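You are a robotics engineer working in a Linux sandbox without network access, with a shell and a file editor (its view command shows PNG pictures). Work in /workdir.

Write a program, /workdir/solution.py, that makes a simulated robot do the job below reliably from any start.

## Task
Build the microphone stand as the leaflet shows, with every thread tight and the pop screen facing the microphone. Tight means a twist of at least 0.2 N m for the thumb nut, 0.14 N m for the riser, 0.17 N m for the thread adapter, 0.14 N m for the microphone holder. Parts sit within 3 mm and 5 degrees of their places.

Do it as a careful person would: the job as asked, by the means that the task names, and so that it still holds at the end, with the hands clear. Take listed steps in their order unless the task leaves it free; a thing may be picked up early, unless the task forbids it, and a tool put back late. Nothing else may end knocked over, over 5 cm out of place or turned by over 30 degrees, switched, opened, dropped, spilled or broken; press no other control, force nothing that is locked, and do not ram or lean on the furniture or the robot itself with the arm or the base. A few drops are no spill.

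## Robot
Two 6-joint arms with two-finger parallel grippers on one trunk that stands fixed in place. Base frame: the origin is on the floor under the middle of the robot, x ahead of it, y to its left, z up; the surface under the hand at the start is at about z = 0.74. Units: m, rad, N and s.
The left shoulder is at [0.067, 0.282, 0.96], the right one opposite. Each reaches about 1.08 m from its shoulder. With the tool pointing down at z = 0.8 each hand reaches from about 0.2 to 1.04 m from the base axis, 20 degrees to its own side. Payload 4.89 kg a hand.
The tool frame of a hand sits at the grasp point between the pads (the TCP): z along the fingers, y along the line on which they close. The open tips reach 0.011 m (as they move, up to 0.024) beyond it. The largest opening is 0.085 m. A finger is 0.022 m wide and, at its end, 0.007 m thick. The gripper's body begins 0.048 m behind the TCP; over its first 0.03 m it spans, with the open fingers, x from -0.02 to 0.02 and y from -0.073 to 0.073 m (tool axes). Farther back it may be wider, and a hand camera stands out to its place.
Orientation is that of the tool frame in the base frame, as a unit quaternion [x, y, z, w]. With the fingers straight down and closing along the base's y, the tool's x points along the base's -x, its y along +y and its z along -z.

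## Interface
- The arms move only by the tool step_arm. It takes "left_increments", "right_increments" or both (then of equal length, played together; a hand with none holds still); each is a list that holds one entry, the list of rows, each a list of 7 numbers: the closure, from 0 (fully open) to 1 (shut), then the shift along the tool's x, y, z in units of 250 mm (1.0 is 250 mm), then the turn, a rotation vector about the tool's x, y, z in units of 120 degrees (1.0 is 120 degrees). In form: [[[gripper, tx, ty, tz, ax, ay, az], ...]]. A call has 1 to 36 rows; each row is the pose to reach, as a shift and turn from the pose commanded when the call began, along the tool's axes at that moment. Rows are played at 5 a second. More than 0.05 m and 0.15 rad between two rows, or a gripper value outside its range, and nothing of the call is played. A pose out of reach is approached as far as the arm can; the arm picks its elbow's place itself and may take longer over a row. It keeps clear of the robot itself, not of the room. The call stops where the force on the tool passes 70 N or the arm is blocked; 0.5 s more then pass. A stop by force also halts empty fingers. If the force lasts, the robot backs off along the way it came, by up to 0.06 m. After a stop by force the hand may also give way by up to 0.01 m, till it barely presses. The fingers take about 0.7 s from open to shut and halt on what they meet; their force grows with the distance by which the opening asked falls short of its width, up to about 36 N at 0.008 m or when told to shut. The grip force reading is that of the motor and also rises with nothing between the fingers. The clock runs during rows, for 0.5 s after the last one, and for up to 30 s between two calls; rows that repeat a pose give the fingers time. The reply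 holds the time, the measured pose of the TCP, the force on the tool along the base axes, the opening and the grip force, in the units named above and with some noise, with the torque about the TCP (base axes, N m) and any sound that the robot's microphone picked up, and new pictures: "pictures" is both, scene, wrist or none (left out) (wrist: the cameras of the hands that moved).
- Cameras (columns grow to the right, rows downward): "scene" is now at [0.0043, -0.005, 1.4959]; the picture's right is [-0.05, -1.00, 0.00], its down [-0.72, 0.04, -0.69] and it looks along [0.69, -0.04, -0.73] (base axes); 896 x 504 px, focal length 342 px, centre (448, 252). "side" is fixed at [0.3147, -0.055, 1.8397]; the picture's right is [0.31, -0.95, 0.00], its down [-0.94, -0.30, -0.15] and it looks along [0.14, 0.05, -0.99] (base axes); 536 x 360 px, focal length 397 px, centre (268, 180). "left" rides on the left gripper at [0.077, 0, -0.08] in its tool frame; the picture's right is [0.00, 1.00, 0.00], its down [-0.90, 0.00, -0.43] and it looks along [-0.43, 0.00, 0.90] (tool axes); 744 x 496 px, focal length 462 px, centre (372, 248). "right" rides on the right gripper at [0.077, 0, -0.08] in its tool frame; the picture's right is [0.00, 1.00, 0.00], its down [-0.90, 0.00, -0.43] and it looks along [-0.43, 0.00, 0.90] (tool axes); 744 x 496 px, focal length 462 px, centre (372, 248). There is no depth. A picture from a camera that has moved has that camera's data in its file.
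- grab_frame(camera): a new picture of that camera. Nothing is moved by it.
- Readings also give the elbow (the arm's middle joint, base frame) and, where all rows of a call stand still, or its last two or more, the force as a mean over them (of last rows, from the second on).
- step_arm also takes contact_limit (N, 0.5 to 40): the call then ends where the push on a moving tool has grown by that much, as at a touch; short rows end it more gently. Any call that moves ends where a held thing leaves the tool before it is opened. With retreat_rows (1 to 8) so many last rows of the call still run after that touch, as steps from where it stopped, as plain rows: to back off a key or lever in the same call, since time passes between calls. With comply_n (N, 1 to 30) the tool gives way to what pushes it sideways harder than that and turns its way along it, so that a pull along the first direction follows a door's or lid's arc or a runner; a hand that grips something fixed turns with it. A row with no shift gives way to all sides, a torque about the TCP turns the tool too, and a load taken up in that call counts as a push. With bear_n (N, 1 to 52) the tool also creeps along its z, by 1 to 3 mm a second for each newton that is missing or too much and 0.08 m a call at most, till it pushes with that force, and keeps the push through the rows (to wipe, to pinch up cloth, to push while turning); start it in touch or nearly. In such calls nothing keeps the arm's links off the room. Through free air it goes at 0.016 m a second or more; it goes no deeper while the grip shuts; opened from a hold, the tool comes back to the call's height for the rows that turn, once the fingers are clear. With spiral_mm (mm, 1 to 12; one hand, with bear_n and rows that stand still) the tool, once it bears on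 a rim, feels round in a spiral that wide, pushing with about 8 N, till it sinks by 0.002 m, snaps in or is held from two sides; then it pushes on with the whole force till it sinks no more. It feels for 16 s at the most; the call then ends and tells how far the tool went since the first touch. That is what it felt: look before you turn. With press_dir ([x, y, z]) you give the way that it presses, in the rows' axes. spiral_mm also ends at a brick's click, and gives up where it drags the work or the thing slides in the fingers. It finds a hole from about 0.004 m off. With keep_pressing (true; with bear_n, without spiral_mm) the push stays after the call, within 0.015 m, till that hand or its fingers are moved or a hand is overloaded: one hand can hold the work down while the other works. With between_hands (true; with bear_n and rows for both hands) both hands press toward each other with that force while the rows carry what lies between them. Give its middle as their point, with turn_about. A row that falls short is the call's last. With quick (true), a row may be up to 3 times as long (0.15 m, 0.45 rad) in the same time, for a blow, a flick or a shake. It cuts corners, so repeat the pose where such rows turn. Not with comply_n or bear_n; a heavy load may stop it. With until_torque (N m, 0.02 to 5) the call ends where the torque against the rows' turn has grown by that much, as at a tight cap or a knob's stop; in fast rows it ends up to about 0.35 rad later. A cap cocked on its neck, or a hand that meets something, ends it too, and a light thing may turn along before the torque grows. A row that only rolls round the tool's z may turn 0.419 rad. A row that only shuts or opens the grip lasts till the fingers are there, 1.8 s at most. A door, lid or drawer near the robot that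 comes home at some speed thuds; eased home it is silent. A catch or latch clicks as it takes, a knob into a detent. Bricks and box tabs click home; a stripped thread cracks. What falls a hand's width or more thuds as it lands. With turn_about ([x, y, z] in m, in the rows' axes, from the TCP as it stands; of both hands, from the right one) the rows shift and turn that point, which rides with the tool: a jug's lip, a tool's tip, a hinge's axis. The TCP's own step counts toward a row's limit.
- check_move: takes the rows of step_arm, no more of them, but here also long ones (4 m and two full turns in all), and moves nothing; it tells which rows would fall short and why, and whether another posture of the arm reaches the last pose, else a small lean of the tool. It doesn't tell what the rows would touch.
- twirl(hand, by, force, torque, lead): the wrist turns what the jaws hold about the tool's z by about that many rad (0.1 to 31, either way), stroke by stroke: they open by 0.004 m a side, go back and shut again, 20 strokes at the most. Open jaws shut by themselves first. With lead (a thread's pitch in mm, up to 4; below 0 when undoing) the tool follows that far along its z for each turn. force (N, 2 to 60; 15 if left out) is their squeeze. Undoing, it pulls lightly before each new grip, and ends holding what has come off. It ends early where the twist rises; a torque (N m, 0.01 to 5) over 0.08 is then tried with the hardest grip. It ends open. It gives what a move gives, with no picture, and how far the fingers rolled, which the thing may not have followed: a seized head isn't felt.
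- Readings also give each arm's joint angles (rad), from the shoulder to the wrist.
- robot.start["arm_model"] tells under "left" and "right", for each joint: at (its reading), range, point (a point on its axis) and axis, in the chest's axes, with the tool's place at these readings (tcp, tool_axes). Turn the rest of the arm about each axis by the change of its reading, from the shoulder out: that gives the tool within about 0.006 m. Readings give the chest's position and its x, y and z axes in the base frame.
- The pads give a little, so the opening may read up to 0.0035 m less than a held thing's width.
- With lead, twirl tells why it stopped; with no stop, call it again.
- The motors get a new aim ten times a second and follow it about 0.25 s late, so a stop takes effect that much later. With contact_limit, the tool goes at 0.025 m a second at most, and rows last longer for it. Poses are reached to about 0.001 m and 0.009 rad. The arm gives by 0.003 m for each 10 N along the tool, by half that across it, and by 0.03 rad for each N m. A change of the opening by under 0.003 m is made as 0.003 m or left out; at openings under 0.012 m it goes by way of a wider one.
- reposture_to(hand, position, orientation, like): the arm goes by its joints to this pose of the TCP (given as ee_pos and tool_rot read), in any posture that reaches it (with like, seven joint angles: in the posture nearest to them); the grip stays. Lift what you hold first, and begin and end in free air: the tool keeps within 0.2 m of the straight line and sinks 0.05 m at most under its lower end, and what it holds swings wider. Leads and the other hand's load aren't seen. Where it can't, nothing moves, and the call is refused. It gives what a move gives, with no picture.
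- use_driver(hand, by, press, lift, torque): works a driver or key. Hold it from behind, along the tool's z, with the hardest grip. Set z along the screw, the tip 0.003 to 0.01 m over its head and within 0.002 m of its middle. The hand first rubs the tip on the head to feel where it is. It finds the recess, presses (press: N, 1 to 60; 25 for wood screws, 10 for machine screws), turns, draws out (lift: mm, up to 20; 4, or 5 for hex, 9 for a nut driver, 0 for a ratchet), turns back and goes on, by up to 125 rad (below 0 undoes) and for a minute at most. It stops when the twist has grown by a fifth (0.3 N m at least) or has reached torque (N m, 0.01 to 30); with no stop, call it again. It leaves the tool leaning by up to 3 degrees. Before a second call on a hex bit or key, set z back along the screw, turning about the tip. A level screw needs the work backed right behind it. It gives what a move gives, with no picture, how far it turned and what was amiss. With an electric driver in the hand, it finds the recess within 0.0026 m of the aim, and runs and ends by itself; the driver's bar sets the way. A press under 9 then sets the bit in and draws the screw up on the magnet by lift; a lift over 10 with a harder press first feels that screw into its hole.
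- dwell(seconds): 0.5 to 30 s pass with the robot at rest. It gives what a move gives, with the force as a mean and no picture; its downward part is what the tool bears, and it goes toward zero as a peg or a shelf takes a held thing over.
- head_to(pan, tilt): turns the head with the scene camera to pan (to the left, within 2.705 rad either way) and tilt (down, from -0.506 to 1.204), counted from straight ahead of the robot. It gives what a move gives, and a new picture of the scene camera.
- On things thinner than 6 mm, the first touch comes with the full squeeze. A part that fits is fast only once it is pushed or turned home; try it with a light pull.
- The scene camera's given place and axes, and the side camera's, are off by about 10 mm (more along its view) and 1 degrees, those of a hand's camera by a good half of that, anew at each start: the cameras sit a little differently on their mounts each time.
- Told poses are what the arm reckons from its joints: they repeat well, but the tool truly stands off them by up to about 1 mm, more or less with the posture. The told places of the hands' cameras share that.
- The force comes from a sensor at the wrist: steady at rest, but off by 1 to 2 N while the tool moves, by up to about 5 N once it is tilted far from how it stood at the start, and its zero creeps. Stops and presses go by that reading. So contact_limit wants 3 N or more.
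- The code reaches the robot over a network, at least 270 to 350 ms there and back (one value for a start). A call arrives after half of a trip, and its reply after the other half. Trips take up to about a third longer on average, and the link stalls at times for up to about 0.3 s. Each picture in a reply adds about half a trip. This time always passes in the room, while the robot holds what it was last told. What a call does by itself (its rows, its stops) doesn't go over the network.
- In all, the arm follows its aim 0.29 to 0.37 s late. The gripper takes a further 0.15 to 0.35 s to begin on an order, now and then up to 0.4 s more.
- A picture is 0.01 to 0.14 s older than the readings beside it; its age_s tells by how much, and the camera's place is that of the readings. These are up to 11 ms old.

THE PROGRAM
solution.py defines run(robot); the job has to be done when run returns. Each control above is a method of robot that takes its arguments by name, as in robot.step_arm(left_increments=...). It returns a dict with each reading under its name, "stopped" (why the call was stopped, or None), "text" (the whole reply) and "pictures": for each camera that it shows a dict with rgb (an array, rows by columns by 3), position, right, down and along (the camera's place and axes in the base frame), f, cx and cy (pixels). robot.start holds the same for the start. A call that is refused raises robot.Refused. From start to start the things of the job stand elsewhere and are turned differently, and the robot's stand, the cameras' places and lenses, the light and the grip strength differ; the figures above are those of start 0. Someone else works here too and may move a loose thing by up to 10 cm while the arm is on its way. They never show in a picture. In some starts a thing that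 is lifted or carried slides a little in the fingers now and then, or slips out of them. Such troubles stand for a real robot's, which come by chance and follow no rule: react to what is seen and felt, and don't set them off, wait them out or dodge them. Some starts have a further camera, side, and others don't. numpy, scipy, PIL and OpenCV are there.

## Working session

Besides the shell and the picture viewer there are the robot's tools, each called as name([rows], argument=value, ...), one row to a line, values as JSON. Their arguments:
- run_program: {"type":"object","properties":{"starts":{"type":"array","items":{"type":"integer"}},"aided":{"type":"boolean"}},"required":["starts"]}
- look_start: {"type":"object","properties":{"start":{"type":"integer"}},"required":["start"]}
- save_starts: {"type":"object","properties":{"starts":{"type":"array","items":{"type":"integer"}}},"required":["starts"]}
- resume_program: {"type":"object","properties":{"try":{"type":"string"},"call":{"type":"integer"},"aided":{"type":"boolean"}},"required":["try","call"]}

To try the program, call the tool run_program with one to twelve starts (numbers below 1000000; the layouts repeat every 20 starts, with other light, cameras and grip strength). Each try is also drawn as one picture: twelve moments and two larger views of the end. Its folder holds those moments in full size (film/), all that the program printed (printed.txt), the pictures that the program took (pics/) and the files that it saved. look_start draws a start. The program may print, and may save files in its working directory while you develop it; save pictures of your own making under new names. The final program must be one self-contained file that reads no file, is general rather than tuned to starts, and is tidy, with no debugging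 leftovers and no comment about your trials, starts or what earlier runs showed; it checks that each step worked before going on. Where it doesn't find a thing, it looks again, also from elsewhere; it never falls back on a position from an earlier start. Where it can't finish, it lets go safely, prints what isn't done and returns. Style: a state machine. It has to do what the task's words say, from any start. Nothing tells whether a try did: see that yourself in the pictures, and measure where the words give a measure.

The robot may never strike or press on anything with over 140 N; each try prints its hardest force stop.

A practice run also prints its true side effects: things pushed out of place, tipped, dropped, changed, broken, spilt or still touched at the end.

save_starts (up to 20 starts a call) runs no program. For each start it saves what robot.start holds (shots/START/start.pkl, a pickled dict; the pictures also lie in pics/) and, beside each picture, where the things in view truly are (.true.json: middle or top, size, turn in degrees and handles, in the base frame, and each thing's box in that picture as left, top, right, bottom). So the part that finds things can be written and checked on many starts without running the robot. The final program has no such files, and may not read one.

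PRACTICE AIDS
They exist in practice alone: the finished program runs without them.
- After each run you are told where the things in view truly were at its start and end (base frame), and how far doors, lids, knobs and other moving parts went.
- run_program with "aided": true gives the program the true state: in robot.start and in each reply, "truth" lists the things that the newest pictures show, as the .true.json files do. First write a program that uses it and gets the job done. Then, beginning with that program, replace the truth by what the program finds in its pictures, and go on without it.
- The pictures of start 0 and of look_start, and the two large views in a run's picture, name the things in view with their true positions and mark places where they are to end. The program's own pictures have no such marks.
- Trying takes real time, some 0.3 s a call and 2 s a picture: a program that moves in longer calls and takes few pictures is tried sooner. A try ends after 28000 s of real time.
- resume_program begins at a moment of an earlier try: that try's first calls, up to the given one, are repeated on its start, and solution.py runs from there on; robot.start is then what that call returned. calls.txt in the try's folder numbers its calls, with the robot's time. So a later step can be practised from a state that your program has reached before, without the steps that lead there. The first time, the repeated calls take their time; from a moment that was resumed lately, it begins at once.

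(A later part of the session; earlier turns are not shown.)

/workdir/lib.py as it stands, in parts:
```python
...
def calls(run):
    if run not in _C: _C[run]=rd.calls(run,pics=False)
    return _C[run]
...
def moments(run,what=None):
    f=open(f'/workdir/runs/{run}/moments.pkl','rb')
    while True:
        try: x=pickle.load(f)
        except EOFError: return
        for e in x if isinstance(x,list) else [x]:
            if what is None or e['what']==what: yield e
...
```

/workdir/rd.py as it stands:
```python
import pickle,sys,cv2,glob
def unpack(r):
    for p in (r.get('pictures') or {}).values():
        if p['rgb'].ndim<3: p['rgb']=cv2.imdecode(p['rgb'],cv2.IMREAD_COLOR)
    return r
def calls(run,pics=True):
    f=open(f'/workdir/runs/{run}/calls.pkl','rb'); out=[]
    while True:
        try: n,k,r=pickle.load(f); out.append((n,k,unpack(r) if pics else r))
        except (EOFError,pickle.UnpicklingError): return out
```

resume_program(try="020_start69", call=274)

```text
start 69: the program ran to its end; ended at 2168 s after 115 calls; force stops 0; side effects: none; picture: runs/023_start69/film.png
truly, at the start (base frame, m): stand base middle [0.721, -0.032, 0.771], turned 17.0 degrees; three-armed plate middle [0.899, 0.23, 0.77], turned -90.0 degrees; rubber bush middle [0.874, 0.386, 0.746], turned -170.0 degrees; rubber bush middle [0.75, 0.152, 0.755], turned -25.0 degrees; load washer middle [0.71, 0.255, 0.758], turned -90.0 degrees; rubber bush middle [0.877, 0.324, 0.755], turned 89.0 degrees; rubber bush middle [0.753, 0.202, 0.755], turned -56.0 degrees; load washer middle [0.765, 0.255, 0.758], turned -90.0 degrees; rubber bush middle [0.863, 0.134, 0.755], turned 126.0 degrees; rubber bush middle [0.815, 0.211, 0.755], turned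 88.0 degrees; load washer middle [0.82, 0.255, 0.758], turned -90.0 degrees; blue collar middle [0.72, -0.28, 0.758], turned -90.0 degrees; grey microphone middle [0.795, -0.28, 0.798], turned -90.0 degrees; blue windscreen middle [0.912, -0.349, 0.771], turned -81.0 degrees; pop screen middle [0.9, -0.25, 0.865], turned -90.0 degrees; thumb nut middle [0.8, 0.383, 0.747], turned 144.0 degrees
truly, at the end (base frame, m): stand base middle [0.721, -0.032, 0.771], turned 16.0 degrees; three-armed plate middle [0.734, -0.035, 0.786], turned -104.0 degrees; rubber bush middle [0.684, -0.071, 0.784], turned 161.0 degrees; rubber bush middle [0.774, -0.044, 0.784], turned -79.0 degrees; load washer middle [0.706, 0.02, 0.792], turned -166.0 degrees; rubber bush middle [0.773, -0.044, 0.766], turned -105.0 degrees; rubber bush middle [0.683, -0.071, 0.766], turned 21.0 degrees; load washer middle [0.684, -0.07, 0.792], turned -87.0 degrees; rubber bush middle [0.705, 0.02, 0.766], turned 81.0 degrees; rubber bush middle [0.705, 0.02, 0.784], turned 73.0 degrees; load washer middle [0.774, -0.044, 0.792], turned 88.0 degrees; blue collar middle [0.721, -0.032, 0.833], turned -63.0 degrees; grey microphone middle [0.795, -0.28, 0.798], turned -90.0 degrees; blue windscreen middle [0.912, -0.349, 0.771], turned -81.0 degrees; pop screen middle [0.9, -0.25, 0.865], turned -90.0 degrees; thumb nut middle [0.705, 0.02, 0.801], turned 40.0 degrees
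```

resume_program(try="020_start61", call=319)

```text
start 61: the program ran to its end; ended at 2029 s after 58 calls; force stops 0; side effects: none; picture: runs/024_start61/film.png
truly, at the start (base frame, m): stand base middle [0.708, -0.035, 0.771], turned -162.0 degrees; three-armed plate middle [0.807, 0.261, 0.766], turned 177.0 degrees; rubber bush middle [0.558, 0.133, 0.755], turned -90.0 degrees; rubber bush middle [0.671, 0.203, 0.755], turned 88.0 degrees; load washer middle [0.558, 0.253, 0.758], turned -90.0 degrees; rubber bush middle [0.63, 0.195, 0.755], turned 51.0 degrees; rubber bush middle [0.702, 0.317, 0.755], turned -122.0 degrees; load washer middle [0.613, 0.254, 0.758], turned -90.0 degrees; rubber bush middle [0.691, 0.388, 0.746], turned -73.0 degrees; rubber bush middle [0.72, 0.134, 0.755], turned -136.0 degrees; load washer middle [0.668, 0.254, 0.758], turned -90.0 degrees; blue collar middle [0.57, -0.28, 0.758], turned -90.0 degrees; grey microphone middle [0.645, -0.28, 0.798], turned -90.0 degrees; blue windscreen middle [0.601, -0.373, 0.771], turned -130.0 degrees; pop screen middle [0.75, -0.25, 0.865], turned -90.0 degrees; thumb nut middle [0.559, 0.174, 0.757], turned -162.0 degrees
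truly, at the end (base frame, m): stand base middle [0.708, -0.035, 0.771], turned -162.0 degrees; three-armed plate middle [0.713, -0.048, 0.786], turned -162.0 degrees; rubber bush middle [0.745, 0.005, 0.766], turned -160.0 degrees; rubber bush middle [0.725, -0.086, 0.784], turned 117.0 degrees; load washer middle [0.656, -0.024, 0.792], turned -98.0 degrees; rubber bush middle [0.656, -0.023, 0.784], turned 39.0 degrees; rubber bush middle [0.725, -0.086, 0.766], turned -13.0 degrees; load washer middle [0.725, -0.086, 0.792], turned 3.0 degrees; rubber bush middle [0.745, 0.005, 0.784], turned 3.0 degrees; rubber bush middle [0.656, -0.023, 0.766], turned -148.0 degrees; load washer middle [0.745, 0.005, 0.792], turned 129.0 degrees; blue collar middle [0.708, -0.035, 0.833], turned -160.0 degrees; grey microphone middle [0.645, -0.28, 0.798], turned -90.0 degrees; blue windscreen middle [0.601, -0.373, 0.771], turned -130.0 degrees; pop screen middle [0.75, -0.25, 0.865], turned -90.0 degrees; thumb nut middle [0.725, -0.086, 0.801], turned 3.0 degrees
```

resume_program(try="020_start62", call=457)

```text
start 62: the program ran to its end; ended at 2557 s after 25 calls; force stops 0; side effects: none; picture: runs/025_start62/film.png
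truly, at the start (base frame, m): stand base middle [0.635, -0.028, 0.771], turned 97.0 degrees; three-armed plate middle [0.714, 0.207, 0.768], turned -79.0 degrees; rubber bush middle [0.51, 0.135, 0.755], turned -90.0 degrees; rubber bush middle [0.506, 0.368, 0.751], turned 99.0 degrees; load washer middle [0.51, 0.255, 0.758], turned -90.0 degrees; rubber bush middle [0.55, 0.158, 0.755], turned -34.0 degrees; rubber bush middle [0.609, 0.297, 0.755], turned 153.0 degrees; load washer middle [0.565, 0.255, 0.758], turned -90.0 degrees; rubber bush middle [0.62, 0.135, 0.755], turned -90.0 degrees; rubber bush middle [0.554, 0.329, 0.755], turned -56.0 degrees; load washer middle [0.62, 0.255, 0.758], turned -90.0 degrees; blue collar middle [0.527, -0.293, 0.758], turned -88.0 degrees; grey microphone middle [0.602, -0.29, 0.798], turned -88.0 degrees; blue windscreen middle [0.577, -0.375, 0.771], turned -55.0 degrees; pop screen middle [0.706, -0.257, 0.865], turned -88.0 degrees; thumb nut middle [0.58, 0.39, 0.747], turned -36.0 degrees
truly, at the end (base frame, m): stand base middle [0.634, -0.028, 0.771], turned 97.0 degrees; three-armed plate middle [0.642, -0.039, 0.786], turned -144.0 degrees; rubber bush middle [0.58, -0.034, 0.766], turned -59.0 degrees; rubber bush middle [0.666, -0.071, 0.784], turned -125.0 degrees; load washer middle [0.666, -0.071, 0.792], turned -36.0 degrees; rubber bush middle [0.667, -0.071, 0.766], turned 117.0 degrees; rubber bush middle [0.655, 0.021, 0.784], turned -24.0 degrees; load washer middle [0.656, 0.022, 0.792], turned -132.0 degrees; rubber bush middle [0.656, 0.022, 0.766], turned 172.0 degrees; rubber bush middle [0.581, -0.035, 0.784], turned -20.0 degrees; load washer middle [0.581, -0.034, 0.792], turned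 -100.0 degrees; blue collar middle [0.634, -0.027, 0.833], turned -72.0 degrees; grey microphone middle [0.634, -0.028, 0.917], turned -67.0 degrees; blue windscreen middle [0.634, -0.028, 0.959], turned -19.0 degrees; pop screen middle [0.694, -0.021, 0.876], turned -83.0 degrees; thumb nut middle [0.656, 0.021, 0.801], turned -143.0 degrees
```

```bash
cd /workdir && for r in 021_start64 022_start66 023_start69 024_start61; do echo == $r; grep "plan\|rub\|TROUB\|END\|survey" runs/$r/log.txt | sed 's/ | gone.*//; s/ \(ris\|hol\|pop\|ada\|mic\|win\|nut\):[^ ]*//g' | cut -c1-130; done; echo; head -14 runs/025_start62/log.txt | cut -c1-130
```

```text
== 021_start64
   plan was:S0@0.680,-0.015/82 on base [ -1.3 -36.4  22.1] shift [  4.1 -15.5   0. ] lean 30
   rub [  4.2 -14.2  -0.1] [-0.5  1.7  3.1] 
   survey 0.68,-0.03 3 new was:S0@0.686,-0.032/83
   plan was:S0@0.686,-0.032/83 on base [-17.7 -37.2  22.2] shift [27.  -7.2  0. ] lean 15
   rub [28.2 -8.  -4.9] [0.7 0.3 3.1] 
   survey 0.71,-0.04 3 new was:S0@0.690,-0.034/82
   plan was:S0@0.690,-0.034/82 on base [-21.1 -41.   22.2] shift [19.3 -5.2  0. ] lean 30
   rub [19.9 -5.  -0.2] [-0.8  0.8  3.9] 
   survey 0.71,-0.04 3 new was:S0@0.711,-0.040/77
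   plan was:S0@0.711,-0.040/77 on base [-31.8 -59.1  22.1] shift [11.6 -3.1  0. ] lean 0
   rub [11.3 -2.9 -0.3] [-0.3 -0.1  3.6] 
   survey 0.72,-0.04 3 new was:S0@0.740,-0.046/72
   plan was:S0@0.740,-0.046/72 cost 0.5 lean 0 roll 0.5 open 33 tip 0.8 
END 10
== 022_start66
   plan was:S0@0.620,-0.022/78 on base [ -5.6 -37.4  21.5] shift [ 0. 16.  0.] lean 15
   rub [ 1.3 15.  -0.1] [ 4.5 -4.1  5.2] 
   survey 0.62,-0.01 3 new was:S0@0.622,-0.007/83
   plan was:S0@0.622,-0.007/83 on base [-19.8 -38.8  22.1] shift [-19.8  19.8   0. ] lean 0
   rub [-18.2  19.1   0. ] [ 0.8 -1.6  5.7] 
   survey 0.60,0.01 3 new 
   plan was:S0@0.602,0.013/83 cost 1.5 lean 0 roll -1.1 open 33 tip 0.8 
END 10
== 023_start69
   plan col:37@0.734,-0.067/85 on base [  2.2 -38.8  30.4] shift [28.  0.  0.] lean 0
   rub [ 27.8  -1.6 -14.9] [-5.1 -5.7  3.6] 
   survey 0.76,-0.07 3 new col:S0@0.734,-0.064/87
   plan col:S0@0.734,-0.064/87 on base [  2.8 -35.2  22.9] shift [6.9 4.  0. ] lean 45
   rub [7.2 3.  0. ] [ 0.1 -2.5  6. ] 
   survey 0.74,-0.06 3 new col:S0@0.740,-0.062/88
   plan col:S0@0.740,-0.062/88 on base [  9.6 -35.   22.8] shift [12.  0.  0.] lean 45
   rub [11.6  0.3  0. ] [0.  2.5 7.1] 
   survey 0.75,-0.06 3 new col:S0@0.742,-0.061/88
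   plan col:S0@0.742,-0.061/88 on base [ 11.5 -35.3  22.6] shift [19.3 -5.2  0. ] lean 30
   survey 0.74,-0.06 3 new 
   plan col:S0@0.742,-0.061/88 on base [ 11.6 -35.2  22.8] shift [19.3 -5.2  0. ] lean 45
   rub [18.4 -4.9 -0.2] [-0.5 -0.1  6.3] 
   survey 0.76,-0.07 3 new col:S0@0.761,-0.068/87
   plan col:S0@0.761,-0.068/87 on base [ 28.2 -47.2  22.8] shift [ 8.5 -8.5  0. ] lean 45
   rub [ 7.8 -7.8 -0.5] [1.  1.1 7.8] 
   survey 0.77,-0.08 3 new col:S0@0.769,-0.079/87
   plan col:S0@0.769,-0.079/87 on base [ 32.3 -59.5  22.9] shift [10.4 -6.   0. ] lean 15
   rub [ 9.2 -5.3 -0.4] [-2.4  0.2  7.5] 
   survey 0.78,-0.08 3 new col:59@0.779,-0.089/89
   plan col:59@0.779,-0.089/89 on base [ 39.4 -71.9  12.7] shift [44.  0.  0.] lean 0
   rub [ 43.7  -0.3 -23.5] [-3.3 -1.   6. ] 
   survey 0.82,-0.09 3 new col:S0@0.786,-0.096/90
   plan col:S0@0.786,-0.096/90 cost 1.0 lean 0 roll -2.0 open 39 tip 0.8 
END 15
== 024_start61
   plan col:S0@0.675,-0.001/84 on base [ 21.7 -42.3  22.5] shift [-17.3  10.    0. ] lean 30
   rub [-16.1   9.1   0. ] [ 0.5 -1.8  4.7] 
   survey 0.66,0.01 3 new col:S0@0.659,0.009/76
   plan col:S0@0.659,0.009/76 on base [ 33.4 -57.1  22.3] shift [-8.5  8.5  0. ] lean 30
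   rub [-6.7  7.3 -0.2] [-0.6 -1.3  7.5] 
   survey 0.65,0.02 3 new col:48@0.648,0.025/82
   plan col:48@0.648,0.025/82 cost 5.7 lean 48 roll -1.6 open 44 tip -0.4 -> 0.57,0.03 tilt 0
   survey 0.57,0.03 3 new 
   plan col:S0@0.568,0.025/90 cost 0.4 lean 0 roll 0.1 open 39 tip 0.8 
END 15

#0 t2473 PICK r 19:pop screen 
   plan pop:2@0.709,-0.256/83 cost 0.5 lean 2 roll -1.6 open 20 tip 210.0 
   loose True [ 0.  -0.2  0.2] 0.06 m 0.81 of 0.83 tone 0.83
   grip -1.5 5.9 32.2 [-0.3  0.4 -0.1] [ 0.6  0.1 -1.9]
   feel False [ 0.1  0.4 -0.1] [ 1.5  0.4 -2.3] gap 6
   feel False [-0.1  0.3 -0. ] [ 0.9  0.  -3.4] gap 6
#7 t2493 MOUNT r 19:pop screen 
   base True  [-0.1 -0.2 -0. ] 0.2 m 0.86
   load [-0.5  0.4 -0. ] tilt [-0.   0.  -0.9] m 0.66  at [  1.    0.4 234.4] 
   feel False [ 0.1 -0.3  0.7] [ 0.4  0.1 -2.8] gap 6
   feel False [0.4 0.4 0.5] [ 0.7  0.  -1.7] gap 6
#11 t2507 VERIFY r 19:pop screen 
   base True  [-0.2  0.2  0.1] 0.02 m 0.84
   lean [-1.   0.1 -0.7] []
```

```bash
cd /workdir && cp -r src src_v6 && cat > t42.py <<'E'
from lib import *
from collections import defaultdict
import rd
out=defaultdict(list)
for run in sys.argv[1:]:
    C=rd.calls(run,pics=False); es=list(moments(run))
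    for a,b in zip(es,es[1:]):
        if a['what']=='sight_loose' and b['what'] in('mount','set_down'):
            h=b['hand']; out[a['thing']['kind']].append(C[a['n']][2][h+'_force'][2]-C[b['n']][2][h+'_force'][2])
for k,v in out.items(): print(k,len(v),np.percentile(v,[0,50,100]))
E
OMP_NUM_THREADS=1 python3 t42.py $(cd runs; ls -d 020_*); awk 'length>120{print FILENAME":"FNR": "length}' src/*.py; sed -n 110,250p src/c_vision.py
```

```text
bush 92 [-1.1  0.7  1.6]
plate 12 [1.1 1.5 2.7]
washer 45 [-0.7  0.6  1.5]
nut 49 [-0.3  1.2  2.1]
riser 24 [0.4  0.95 1.9 ]
collar 10 [0.2 0.9 2.1]
adapter 7 [0.7 1.4 2.3]
holder 7 [0.2 0.5 1.2]
microphone 8 [1.6 1.8 2.2]
windscreen 7 [-0.1  0.3  0.8]
pop screen 6 [0.5  0.85 5.8 ]
src/b_parts.py:89: 122
src/d_finding.py:11: 122
src/d_finding.py:67: 123
src/d_parts.py:52: 121
src/e_arms.py:58: 121
src/f_plans.py:472: 123
src/g_job.py:92: 121
src/g_job.py:115: 121
src/g_job.py:337: 121
src/g_job.py:394: 125


@dataclass(eq=False)
class Thing:
    """A shape at a pose."""

    kind: str
    pose: Pose
    match: float = 0.0  # the share of its edges that the pictures showed
    standing: bool = False  # whether it rests flat on a level support

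    @property
    def shape(self):
        return SHAPES[self.kind]

    @property
    def middle(self):
        return self.pose.to_world(self.shape.middle)

    @property
    def skin(self):
        return self.pose.to_world(self.shape.skin)

    def turn_up(self):
        """Counts the upper end as the top, where a part's ends are alike."""
        if PARTS[self.kind].reversible and self.pose.z[2] < 0:
            self.pose = self.pose.turned(turn(self.pose.R[:, 0] * np.pi), self.middle)

    def silhouette(self, view, size, corner=(0, 0), scale=1.0):
        """The pixels that the thing covers, in a window of the scaled picture."""
        image = np.zeros(size, np.uint8)
        for solid in self.shape.solids:
            solid.paint(image, lambda points: view.project(self.pose.to_world(points)) * scale - corner)
        return image


@dataclass
class Outline:
    """The edge points of a thing that one view should show."""

    points: np.ndarray
    pixels: np.ndarray
    normals: np.ndarray
    weights: np.ndarray


def outline(view, thing, others=()):
    eye = view.pose.p
    points, tangents, weights = thing.shape.edges(thing.pose.to_local(eye))
    points, tangents = thing.pose.to_world(points), tangents @ thing.pose.R.T
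    pixels = view.project(points)
    along = view.project(points + tangents * MM) - pixels
    keep = np.flatnonzero(view.shows(pixels) & (view.pose.to_local(points)[:, 2] > 0.03))
    for body in [thing] + [other for other in others if other is not thing]:
        keep = keep[~body.shape.hides(body.pose.to_local(points[keep]), body.pose.to_local(eye))]
    full = view.focal * MM / norm(points[keep] - eye)
    weights = weights[keep] * np.minimum(norm(along[keep]) / full, 1)
    along = unit(along[keep])
    return Outline(points[keep], pixels[keep], np.c_[along[:, 1], -along[:, 0]], weights)


def find_edges(view, line, span):
    """Signed distance to the likeliest edge across each outline point, and how clear that edge is."""
    steps = np.arange(-span - 1.5, span + 1.51, 0.5)
    across = line.pixels[:, None] + line.normals[:, None] * steps[:, None]
    tangents = line.normals[:, None, ::-1] * [-1, 1]
    bands = [cv2.remap(view.smooth, (across + tangents * k).astype(np.float32), None, cv2.INTER_LINEAR,
                       borderMode=cv2.BORDER_REPLICATE) for k in (-1.5, 0, 1.5)]
    colours = np.mean(bands, 0)
    slope = colours[:, 2:] - colours[:, :-2]
    hue = slope - slope.mean(-1, keepdims=True)
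    strength = np.sqrt((slope ** 2).mean(-1) + 3 * (hue ** 2).mean(-1))
    before, middle, after = strength[:, :-2], strength[:, 1:-1], strength[:, 2:]
    score = np.sqrt(middle) * (middle >= before) * (middle > after) * np.exp(-0.7 * (steps[2:-2] / span) ** 2)
    rows, best = np.arange(len(score)), score.argmax(1)
    a, b, c = before[rows, best], middle[rows, best], after[rows, best]
    offset = steps[2:-2][best] + 0.25 * np.clip((a - c) / np.minimum(a - 2 * b + c, -1e-6), -1, 1)
    return offset, np.clip((b - 2.5) / 6, 0, 1) * (score[rows, best] > 0)


def edge_equations(view, thing, others, span):
    """Edge points with their pixel gradients, misfits and robust weights."""
    line = outline(view, thing, others)
    if not len(line.points):
        return np.zeros((0, 3)), np.zeros((0, 3)), np.zeros(0), np.zeros(0)
    offset, clarity = find_edges(view, line, span)
    camera = view.pose
    local = camera.to_local(line.points)
    depthwise = -np.einsum("ij,ij->i", line.normals, local[:, :2]) / local[:, 2]
    gradient = (np.c_[line.normals, depthwise] * view.focal / local[:, 2:]) @ camera.R.T
    weight = line.weights * clarity / (1 + (offset / (0.3 * span)) ** 2)
    return line.points, gradient, offset, weight


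def agreement(views, thing, others=(), tolerance=1.0):
    """Share of the thing's expected edges that the pictures show, and how many were expected."""
    hits = total = 0.0
    for view in views:
        line = outline(view, thing, others)
        if len(line.points):
            offset, clarity = find_edges(view, line, 2.0)
            hits += (line.weights * clarity * np.exp(-0.5 * (offset / tolerance) ** 2)).sum()
            total += line.weights.sum()
    return hits / max(total, 1e-9), total


def tone_share(view, thing, others=()):
    """Share of a part's unhidden surface that the picture shows in its tone."""
    points = thing.skin[view.shows(view.project(thing.skin))]
    for other in others:
        if other is not thing:
            points = points[~other.shape.hides(other.pose.to_local(points), other.pose.to_local(view.pose.p))]
    return (view.read(view.tones[PARTS[thing.kind].tone], view.project(points)) > 0.3).sum() / max(len(points), 1)


def fit_pose(views, thing, others=(), spans=(8, 5, 3, 3, 2, 2), slack=(0.02,) * 3 + (0.5,) * 3, axes=np.eye(3)):
    """Moves the thing onto the edges of the pictures.

    slack says how far it may be expected to be from where it is: three shifts of its middle and three
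    turns, along the given axes.
    """
    stiffness = np.diag(3.0 / np.array(slack) ** 2)
    moved = np.zeros(6)
    for span in spans:
        normal, right = stiffness.copy(), -stiffness @ moved
        middle = thing.middle
        for view in views:
            points, gradient, offset, weight = edge_equations(view, thing, others, span)
            rows = np.c_[gradient @ axes, np.cross(points - middle, gradient) @ axes]
            normal += rows.T @ (rows * weight[:, None])
            right += rows.T @ (offset * weight)
        step = np.linalg.solve(normal, right)
        moved += step
        thing.pose = thing.pose.turned(turn(axes @ step[3:]), middle).shifted(axes @ step[:3])
    return thing
```

```bash
cd /workdir && cat src/d_finding.py; sed -n 27,300p src/a_geometry.py
```

```text
# ------------------------------------------------------------------------------------------------
# Finding the bench, the base, the trays and the leaflet
# ------------------------------------------------------------------------------------------------

LEVEL = (1e-4, 1e-4)


def grid(centre, half_x, half_y, step):
    x, y = np.meshgrid(*[np.arange(-(half // step), half // step + 1) * step for half in (half_x, half_y)], indexing="ij")
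    return centre + np.stack([x, y, np.zeros_like(x)], -1)


def tone_at(views, tone, points):
    """The mean tone at the points over the views that show them, and the number of those views."""
    total, count = 0.0, 0
    for view in views:
        pixels = view.project(points)
        shown = view.shows(pixels)
        total, count = total + view.read(view.tones[tone], pixels) * shown, count + shown
    return total / np.maximum(count, 1), count


def sweep(views, tone, rim, outward, centre, half, yaws, step):
    """The level pose at which the tone is best found inside the rim points and not outside them, and its score."""
    def best_of(centres, yaws, band):
        found = []
        for yaw in yaws:
            rotation = turn(UP * yaw)
            (inside, first), (outside, second) = [
                tone_at(views, tone, centres[:, None] + (rim + outward * side * band) @ rotation.T) for side in (-1, 1)]
            shown = first * second > 0
            scores = ((inside - outside) * shown).mean(1) / np.sqrt(np.maximum(shown.mean(1), 0.3))
            found.append((Pose(centres[scores.argmax()], rotation), scores.max()))
        return max(found, key=lambda each: each[1])

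    coarse, score = best_of(grid(centre, *half, step).reshape(-1, 3), yaws, 1.3 * step)
    spread = np.linspace(-1, 1, 7) * (yaws[1] - yaws[0]) if len(yaws) > 1 else np.zeros(1)
    nearby = grid(coarse.p, 1.5 * step, 1.5 * step, step / 3).reshape(-1, 3)
    return best_of(nearby, heading(coarse.R[:, 0]) + spread, step / 2)[0], score


def rim_of(loop, count):
    """Points along the sides of a polygon, and their outward normals."""
    shares = (np.arange(count) + 0.5) / count
    points = loop[:, None] + (np.roll(loop, -1, 0) - loop)[:, None] * shares[:, None]
    return [np.pad(a, ((0, 0), (0, 1))) for a in (points.reshape(-1, 2), np.repeat(outward_normals(loop), count, 0))]


def find_base(views, centre, half, mounted=()):
    """The base by its disc, turned to its brass socket; None where no such disc shows."""
    rim, outward = rim_of(circle(78 * MM), 1)
    pose, score = sweep(views, "any", rim + UP * 16 * MM, outward, centre, half, [0.0], 12 * MM)
    if score < 0.45:
        return None
    socket = np.pad(circle(7, SOCKET[:2], count=12), ((0, 0), (0, 1))) + UP * 34
    marks = [socket] + [socket - socket.mean(0) + step.seat + UP * 15 for step in mounted if step.kind == "nut"]
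    yaws = np.arange(0, 360, 2) * DEG
    points = np.array([pose.p + np.concatenate(marks) * MM @ turn(UP * yaw).T for yaw in yaws])
    scores = (tone_at(views, "brass", points)[0] - tone_at(views, "grey", points)[0]).mean(1)
    return Thing("base", Pose(pose.p, turn(UP * yaws[scores.argmax()])))


def find_tray(views, kind, centre, half):
    rim, outward = rim_of(SHAPES[kind].solids[0].loops[0], 8)
    pose, score = sweep(views, "tray", rim + UP * TRAY_HEIGHT, outward, centre, half, np.arange(-36, 37, 6) * DEG, 15 * MM)
    if score < 0.4:
        return None
    return fit_pose(views, Thing(kind, pose), slack=(0.01, 0.01, 1e-5, *LEVEL, 0.05))


def find_leaflet(views, centre, half):
    board = SHAPES["leaflet"].solids[0].frame
    rim, outward = rim_of(rectangle(0, 0.16, -0.21, 0.21), 10)
    lower = outward[:, 0] < 0.5
    pose, score = sweep(views, "any", board.to_world(rim[lower]), outward[lower] @ board.R.T, centre, half,
                        np.arange(-36, 37, 6) * DEG, 15 * MM)
    if score < 0.25:
        return None
    return fit_pose(views, Thing("leaflet", pose), spans=(5, 3, 3), slack=(0.003, 0.003, 0.0005, *LEVEL, 0.02))


@dataclass
class Bench:
    height: float
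    low: np.ndarray
    high: np.ndarray

    def holds(self, points, margin=0.0):
        return ((points[..., :2] > self.low + margin) & (points[..., :2] < self.high - margin)).all(-1)


def find_bench(views, centre):
    """The bench top around a point of it."""
    points = grid(centre, 0.6, 0.9, 5 * MM)
    tone, count = tone_at(views, "bench", points)
    wood, seen = tone > 0.45, count > 0
    limits = []
    for axis in (0, 1):
        across = np.abs(points[..., 1 - axis] - centre[1 - axis]) < (0.5, 0.12)[axis]
        share = (wood & across).sum(1 - axis) / np.maximum((seen & across).sum(1 - axis), 1)
        places = points[..., axis].mean(1 - axis)[share > 0.3]
        limits.append((places.min(), places.max()))
    return Bench(centre[2], *np.array(limits).T)


def adjust_camera(views, base):
    """Moves the camera on its mount, and the base, onto the edges of the base and of the finger tips."""
    camera = views[0].camera
    stiffness = np.diag(3 / np.array([0.02, 0.02, 0.002, *LEVEL, 0.2] + [0.015] * 3 + [0.03] * 3 + [0.002]) ** 2)
    moved = np.zeros(13)
    spans = [(span, 0) for span in (16, 14, 12, 10, 8, 6, 4, 3)] + [(3, span) for span in (10, 7, 4, 3, 3)]
    for base_span, pad_span in spans:
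        camera.calibrated = base_span < 8
        normal, right = stiffness.copy(), -stiffness @ moved
        for view in views:
            view.blind[:] = 0
            sets = [(0, edge_equations(view, Thing("pads", view.tool), (), pad_span))] if pad_span else []
            view.mask_hand()
            for share, (points, gradient, offset, weight) in sets + [(1, edge_equations(view, base, (), base_span))]:
                local, slope = view.pose.to_local(points), gradient @ view.pose.R
                rows = np.c_[share * gradient, share * np.cross(points - base.middle, gradient),
                             -slope, -np.cross(local, slope), -slope[:, 2] * local[:, 2]]
                normal += rows.T @ (rows * weight[:, None])
                right += rows.T @ (offset * weight)
        step = np.linalg.solve(normal, right)
        moved += step
        base.pose = base.pose.turned(turn(step[3:6]), base.middle).shifted(step[:3])
        camera.offset = camera.offset @ Pose(step[6:9], turn(step[9:12]))
        camera.zoom *= 1 + step[12]
    views[0].blind[:] = 0
    return (agreement(views[1:], base)[0] + agreement(views[:1], Thing("pads", views[0].tool))[0]) / 2


def calibrate(views, near):
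    """Finds how the camera sits, from pictures of the base with the hand turned in different ways.

    Returns the base as this camera sees it, or None.
    """
    camera, trials = views[0].camera, []
    for depth in (0, 0.012, -0.012):
        camera.offset, camera.zoom = Pose(UP * depth), 1.0
        views[0].mask_hand()
        seen = [find_base([view], near, (0.06, 0.06)) for view in views]
        if None in seen:
            continue
        rows = np.concatenate([np.c_[np.eye(2), -view.tool.R[:2, :2]] for view in views])
        solved = np.linalg.lstsq(rows, np.concatenate([each.pose.p[:2] for each in seen]), rcond=None)[0]
        camera.offset = camera.offset.shifted(CAMERA_IN_TOOL.R.T @ [*solved[2:], 0])
        base = find_base(views, np.array([*solved[:2], near[2]]), (0.02, 0.02))
        if base:
            base.match = adjust_camera(views, base)
            trials.append((base, camera.offset, camera.zoom))
    base, camera.offset, camera.zoom = max(trials, key=lambda trial: trial[0].match, default=(None, Pose(), 1.0))
    camera.calibrated = base is not None and base.match > 0.6
    for view in views:
        view.mask_hand()
    return base if camera.calibrated else None

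def norm(v):
    return np.sqrt(np.einsum("...i,...i", v, v))


def unit(v):
    return v / np.maximum(norm(v), 1e-12)[..., None]


def wrap(angle, period=2 * np.pi):
    return (angle + period / 2) % period - period / 2


def angle_between(a, b):
    return np.arctan2(norm(np.cross(a, b)), np.dot(a, b))


def heading(v):
    return np.arctan2(v[1], v[0])


def level(azimuth):
    return np.array([np.cos(azimuth), np.sin(azimuth), 0.0])


def turn(vector):
    """Rotation matrix of a rotation vector."""
    return cv2.Rodrigues(np.array(vector, float))[0]


def turn_vector(matrix):
    return Rotation.from_matrix(matrix).as_rotvec()


def swing(a, b):
    """The smallest rotation that takes direction a to direction b."""
    axis = np.cross(a, b)
    if norm(axis) < 1e-9:
        axis = np.cross(a, EX if abs(a[0]) < 0.9 else EY)
    return turn(unit(axis) * angle_between(a, b))


class Pose:
    """A rigid frame: origin p and axes in the columns of R."""

    def __init__(self, p=(0, 0, 0), R=np.eye(3)):
        self.p, self.R = np.array(p, float), np.array(R, float)

    def __matmul__(self, other):
        return Pose(self.R @ other.p + self.p, self.R @ other.R)

    @property
    def z(self):
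        return self.R[:, 2]

    @property
    def tilt(self):
        return angle_between(self.z, UP)

    def inverse(self):
        return Pose(-self.R.T @ self.p, self.R.T)

    def to_world(self, points):
        return np.asarray(points) @ self.R.T + self.p

    def to_local(self, points):
        return (np.asarray(points) - self.p) @ self.R

    def shifted(self, offset):
        return Pose(self.p + offset, self.R)

    def turned(self, rotation, about):
        return Pose(rotation @ (self.p - about) + about, rotation @ self.R)


def angle_from(a, b):
    """The angle by which one pose is turned from another."""
    return norm(turn_vector(a.R.T @ b.R))


def circle(radius, centre=(0, 0), start=0.0, stop=2 * np.pi, count=24):
    angles = np.linspace(start, stop, count, endpoint=stop - start < 2 * np.pi)
    return np.c_[np.cos(angles), np.sin(angles)] * radius + centre


def square(side, centre=(0, 0)):
    return np.array([(1, 1), (-1, 1), (-1, -1), (1, -1)]) * side / 2 + centre


# ------------------------------------------------------------------------------------------------
# Shapes: solids with the edges that a camera sees of them
# ------------------------------------------------------------------------------------------------

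def fill(image, pixels, convex=False):
    corners = np.round(np.clip(pixels, -4000, 4000) * 8).astype(np.int32)
    cv2.fillPoly(image, [cv2.convexHull(corners) if convex else corners], 1, shift=3)


class Stencil:
    """Tells which points of a plane lie inside an outline with holes."""

    CELL = 0.1 * MM

    def __init__(self, outline, holes=()):
        self.low = outline.min(0) - 3 * self.CELL
        width, height = ((outline.max(0) - self.low) / self.CELL).astype(int) + 4
        image = np.zeros((height, width), np.uint8)
        for value, loop in [(1, outline)] + [(0, hole) for hole in holes]:
            cv2.fillPoly(image, [np.round((loop - self.low) / self.CELL).astype(np.int32)], value)
        self.image = cv2.erode(image, np.ones((5, 5), np.uint8)) > 0

    def inside(self, a, b):
        column = np.clip(((a - self.low[0]) / self.CELL + 0.5).astype(int), 0, self.image.shape[1] - 1)
        row = np.clip(((b - self.low[1]) / self.CELL + 0.5).astype(int), 0, self.image.shape[0] - 1)
        return self.image[row, column]


def outward_normals(loop):
    """Normals of the sides of a counter-clockwise polygon."""
    along = unit(np.roll(loop, -1, 0) - loop)
    return np.c_[along[:, 1], -along[:, 0]]


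class Lathe:
    """A body of revolution; its (radius, height) profile runs counter-clockwise."""

    def __init__(self, profile, frame=Pose()):
        self.profile, self.frame = np.array(profile, float) * MM, frame
        self.normals = outward_normals(self.profile)
        self.stencil = Stencil(np.where(self.profile[:, :1] > 0, self.profile, self.profile - [MM, 0]))
        self.rings = np.array([np.c_[circle(radius), np.full(24, height)] for radius, height in self.profile])

    def paint(self, image, project):
        rings = project(self.frame.to_world(self.rings))
        for i in np.flatnonzero(self.normals[:, 0] > 0.1):
            fill(image, np.concatenate([rings[i], rings[(i + 1) % len(rings)]]), convex=True)

    def inside(self, points):
        return self.stencil.inside(np.hypot(points[..., 0], points[..., 1]), points[..., 2])

    def creases(self, spacing):
        """Rows of point, tangent and the normals of the two faces that meet there."""
        rows = []
        for i, (radius, height) in enumerate(self.profile):
            if radius > 0:
                ring = np.pad(circle(1.0, count=max(12, int(2 * np.pi * radius / spacing))), ((0, 0), (0, 1)))
                faces = [ring * n[0] + UP * n[1] for n in (self.normals[i - 1], self.normals[i])]
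                rows.append(np.stack([ring * radius + UP * height, np.cross(UP, ring), *faces], 1))
        return np.concatenate(rows)

    def sides(self, spacing):
        """Rows of radius, height and normal along the outer walls."""
        rows = []
        for a, b, normal in zip(self.profile, np.roll(self.profile, -1, 0), self.normals):
            if normal[0] > 0.1 and a[0] + b[0] > 0:
                count = int(norm(b - a) / spacing + 0.5)
                rows += [[*(a + (b - a) * (k + 0.5) / count), *normal] for k in range(count)]
        return np.array(rows).reshape(-1, 4)

    def skin(self, spacing):
        points = []
        for a, b in zip(self.profile, np.roll(self.profile, -1, 0)):
            for radius, height in np.linspace(a, b, int(norm(b - a) / spacing) + 1, endpoint=False):
                ring = circle(radius, count=int(2 * np.pi * radius / spacing) + 1)
                points.append(np.c_[ring, np.full(len(ring), height)])
        return np.concatenate(points)


class Prism:
    """A counter-clockwise outline with holes, drawn out between two heights."""

    def __init__(self, outline, bottom, top, holes=(), frame=Pose()):
        self.loops = [np.array(outline) * MM] + [np.array(hole)[::-1] * MM for hole in holes]
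        self.bottom, self.top, self.frame = bottom * MM, top * MM, frame
        self.stencil = Stencil(self.loops[0], self.loops[1:])

    def paint(self, image, project):
        for height in np.linspace(self.bottom, self.top, 3):
            fill(image, project(self.frame.to_world(np.c_[self.loops[0], np.full(len(self.loops[0]), height)])))

    def inside(self, points):
        within = (points[..., 2] > self.bottom + 0.2 * MM) & (points[..., 2] < self.top - 0.2 * MM)
        return within & self.stencil.inside(points[..., 0], points[..., 1])

    def creases(self, spacing):
        rows = []
        for loop in self.loops:
            normals = np.pad(outward_normals(loop), ((0, 0), (0, 1)))
            corners = np.pad(loop, ((0, 0), (0, 1)))
            for i, (a, b) in enumerate(zip(corners, np.roll(corners, -1, 0))):
                count = max(1, int(norm(b - a) / spacing))
                for k in range(count):
                    point = a + (b - a) * (k + 0.5) / count
                    rows.append([point + UP * self.top, unit(b - a), normals[i], UP])
                    rows.append([point + UP * self.bottom, unit(b - a), normals[i], -UP])
                if normals[i - 1] @ normals[i] < 0.5:
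                    heights = np.arange(self.bottom + spacing, self.top - spacing / 2, spacing)
                    rows += [[a + UP * height, UP, normals[i - 1], normals[i]] for height in heights]
        return np.array(rows)

    def sides(self, spacing):
        return np.zeros((0, 4))

    def skin(self, spacing):
        low, high = self.loops[0].min(0), self.loops[0].max(0)
        x, y = np.meshgrid(*[np.arange(a + spacing / 2, b, spacing) for a, b in zip(low, high)])
        face = np.stack([x, y, np.full_like(x, self.top)], -1)[self.stencil.inside(x, y)]
        return np.concatenate([face, self.creases(spacing)[:, 0]])


class Shape:
    """A rigid union of solids. Its origin is the middle of its underside, and its z points up."""

    def __init__(self, *solids, spacing=1.5 * MM):
        self.solids = solids
        self.round = all(isinstance(s, Lathe) and not s.frame.p.any() for s in solids)
        self.walls = [solid.sides(spacing) for solid in solids]
        creases = []
        for solid in solids:
            rows = solid.creases(spacing) @ solid.frame.R.T
            rows[:, 0] += solid.frame.p
            creases.append(rows)
        self.creases = np.concatenate(creases)
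        self.skin = np.concatenate([s.frame.to_world(s.skin(2.5 * spacing)) for s in solids])
        self.height = self.skin[:, 2].max()
        self.radius = norm(self.skin[:, :2]).max()
        self.middle = UP * self.height / 2
        self.reach = norm(self.skin - self.middle).max()

    def inside(self, points):
        return np.any([solid.inside(solid.frame.to_local(points)) for solid in self.solids], 0)

    def hides(self, points, eye):
        """Which of the points this shape hides from the eye; all in the shape's own frame."""
        rays = unit(eye - points)
        closest = np.einsum("ij,ij->i", self.middle - points, rays)
        miss = norm(points + rays * closest[:, None] - self.middle)
        near = np.flatnonzero((miss < self.reach) & (closest > -self.reach))
        hidden = np.zeros(len(points), bool)
        if len(near):
            half = np.sqrt(self.reach ** 2 - miss[near] ** 2)
            first, last = np.maximum(closest[near] - half, 0.5 * MM), closest[near] + half
            steps = first[:, None] + np.maximum(last - first, 0)[:, None] * np.linspace(0, 1, 36) ** 1.5
            hidden[near] = self.inside(points[near, None] + rays[near, None] * steps[..., None]).any(1)
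        return hidden

    def edges(self, eye):
        """Points, tangents and weights of the edges that face the eye, hidden ones included."""
        point, tangent, first, second = self.creases.transpose(1, 0, 2)
        sight = unit(eye - point)
        facing = np.stack([np.einsum("ij,ij->i", sight, n) for n in (first, second)]) > 0
        bend = np.einsum("ij,ij->i", first, second)
        weight = np.where(facing[0] != facing[1], 1.0, (0.2 * (bend < 0.3) + 0.2 * (bend < 0.75)) * facing[0])
        if self.round:  # an outer rim hardly shows against the shape's own shoulder
            rims = np.flatnonzero((weight == 1) & (np.einsum("ij,ij->i", (first + second)[:, :2], point[:, :2]) > 0))
            behind = point[rims, None] - sight[rims, None] * np.arange(3, 16, 3)[:, None] * MM
            weight[rims[self.inside(behind).any(1)]] = 0.2
        parts = [(point[weight > 0], tangent[weight > 0], weight[weight > 0])]
        for solid, wall in zip(self.solids, self.walls):
            local = solid.frame.to_local(eye)
            radius, height, outward, upward = wall.T
            cosine = (radius - upward * (local[2] - height) / outward) / max(norm(local[:2]), 1e-9)
            seen = np.abs(cosine) < 1
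            for sign in (-1, 1):
                angle = heading(local) + sign * np.arccos(cosine[seen])
                ring = np.c_[np.cos(angle), np.sin(angle), np.zeros_like(angle)]
                rim = ring * radius[seen, None] + UP * height[seen, None]
                along = UP * outward[seen, None] - ring * upward[seen, None]
                parts.append((solid.frame.to_world(rim), along @ solid.frame.R.T, np.ones(len(rim))))
        return [np.concatenate(column) for column in zip(*parts)]
```

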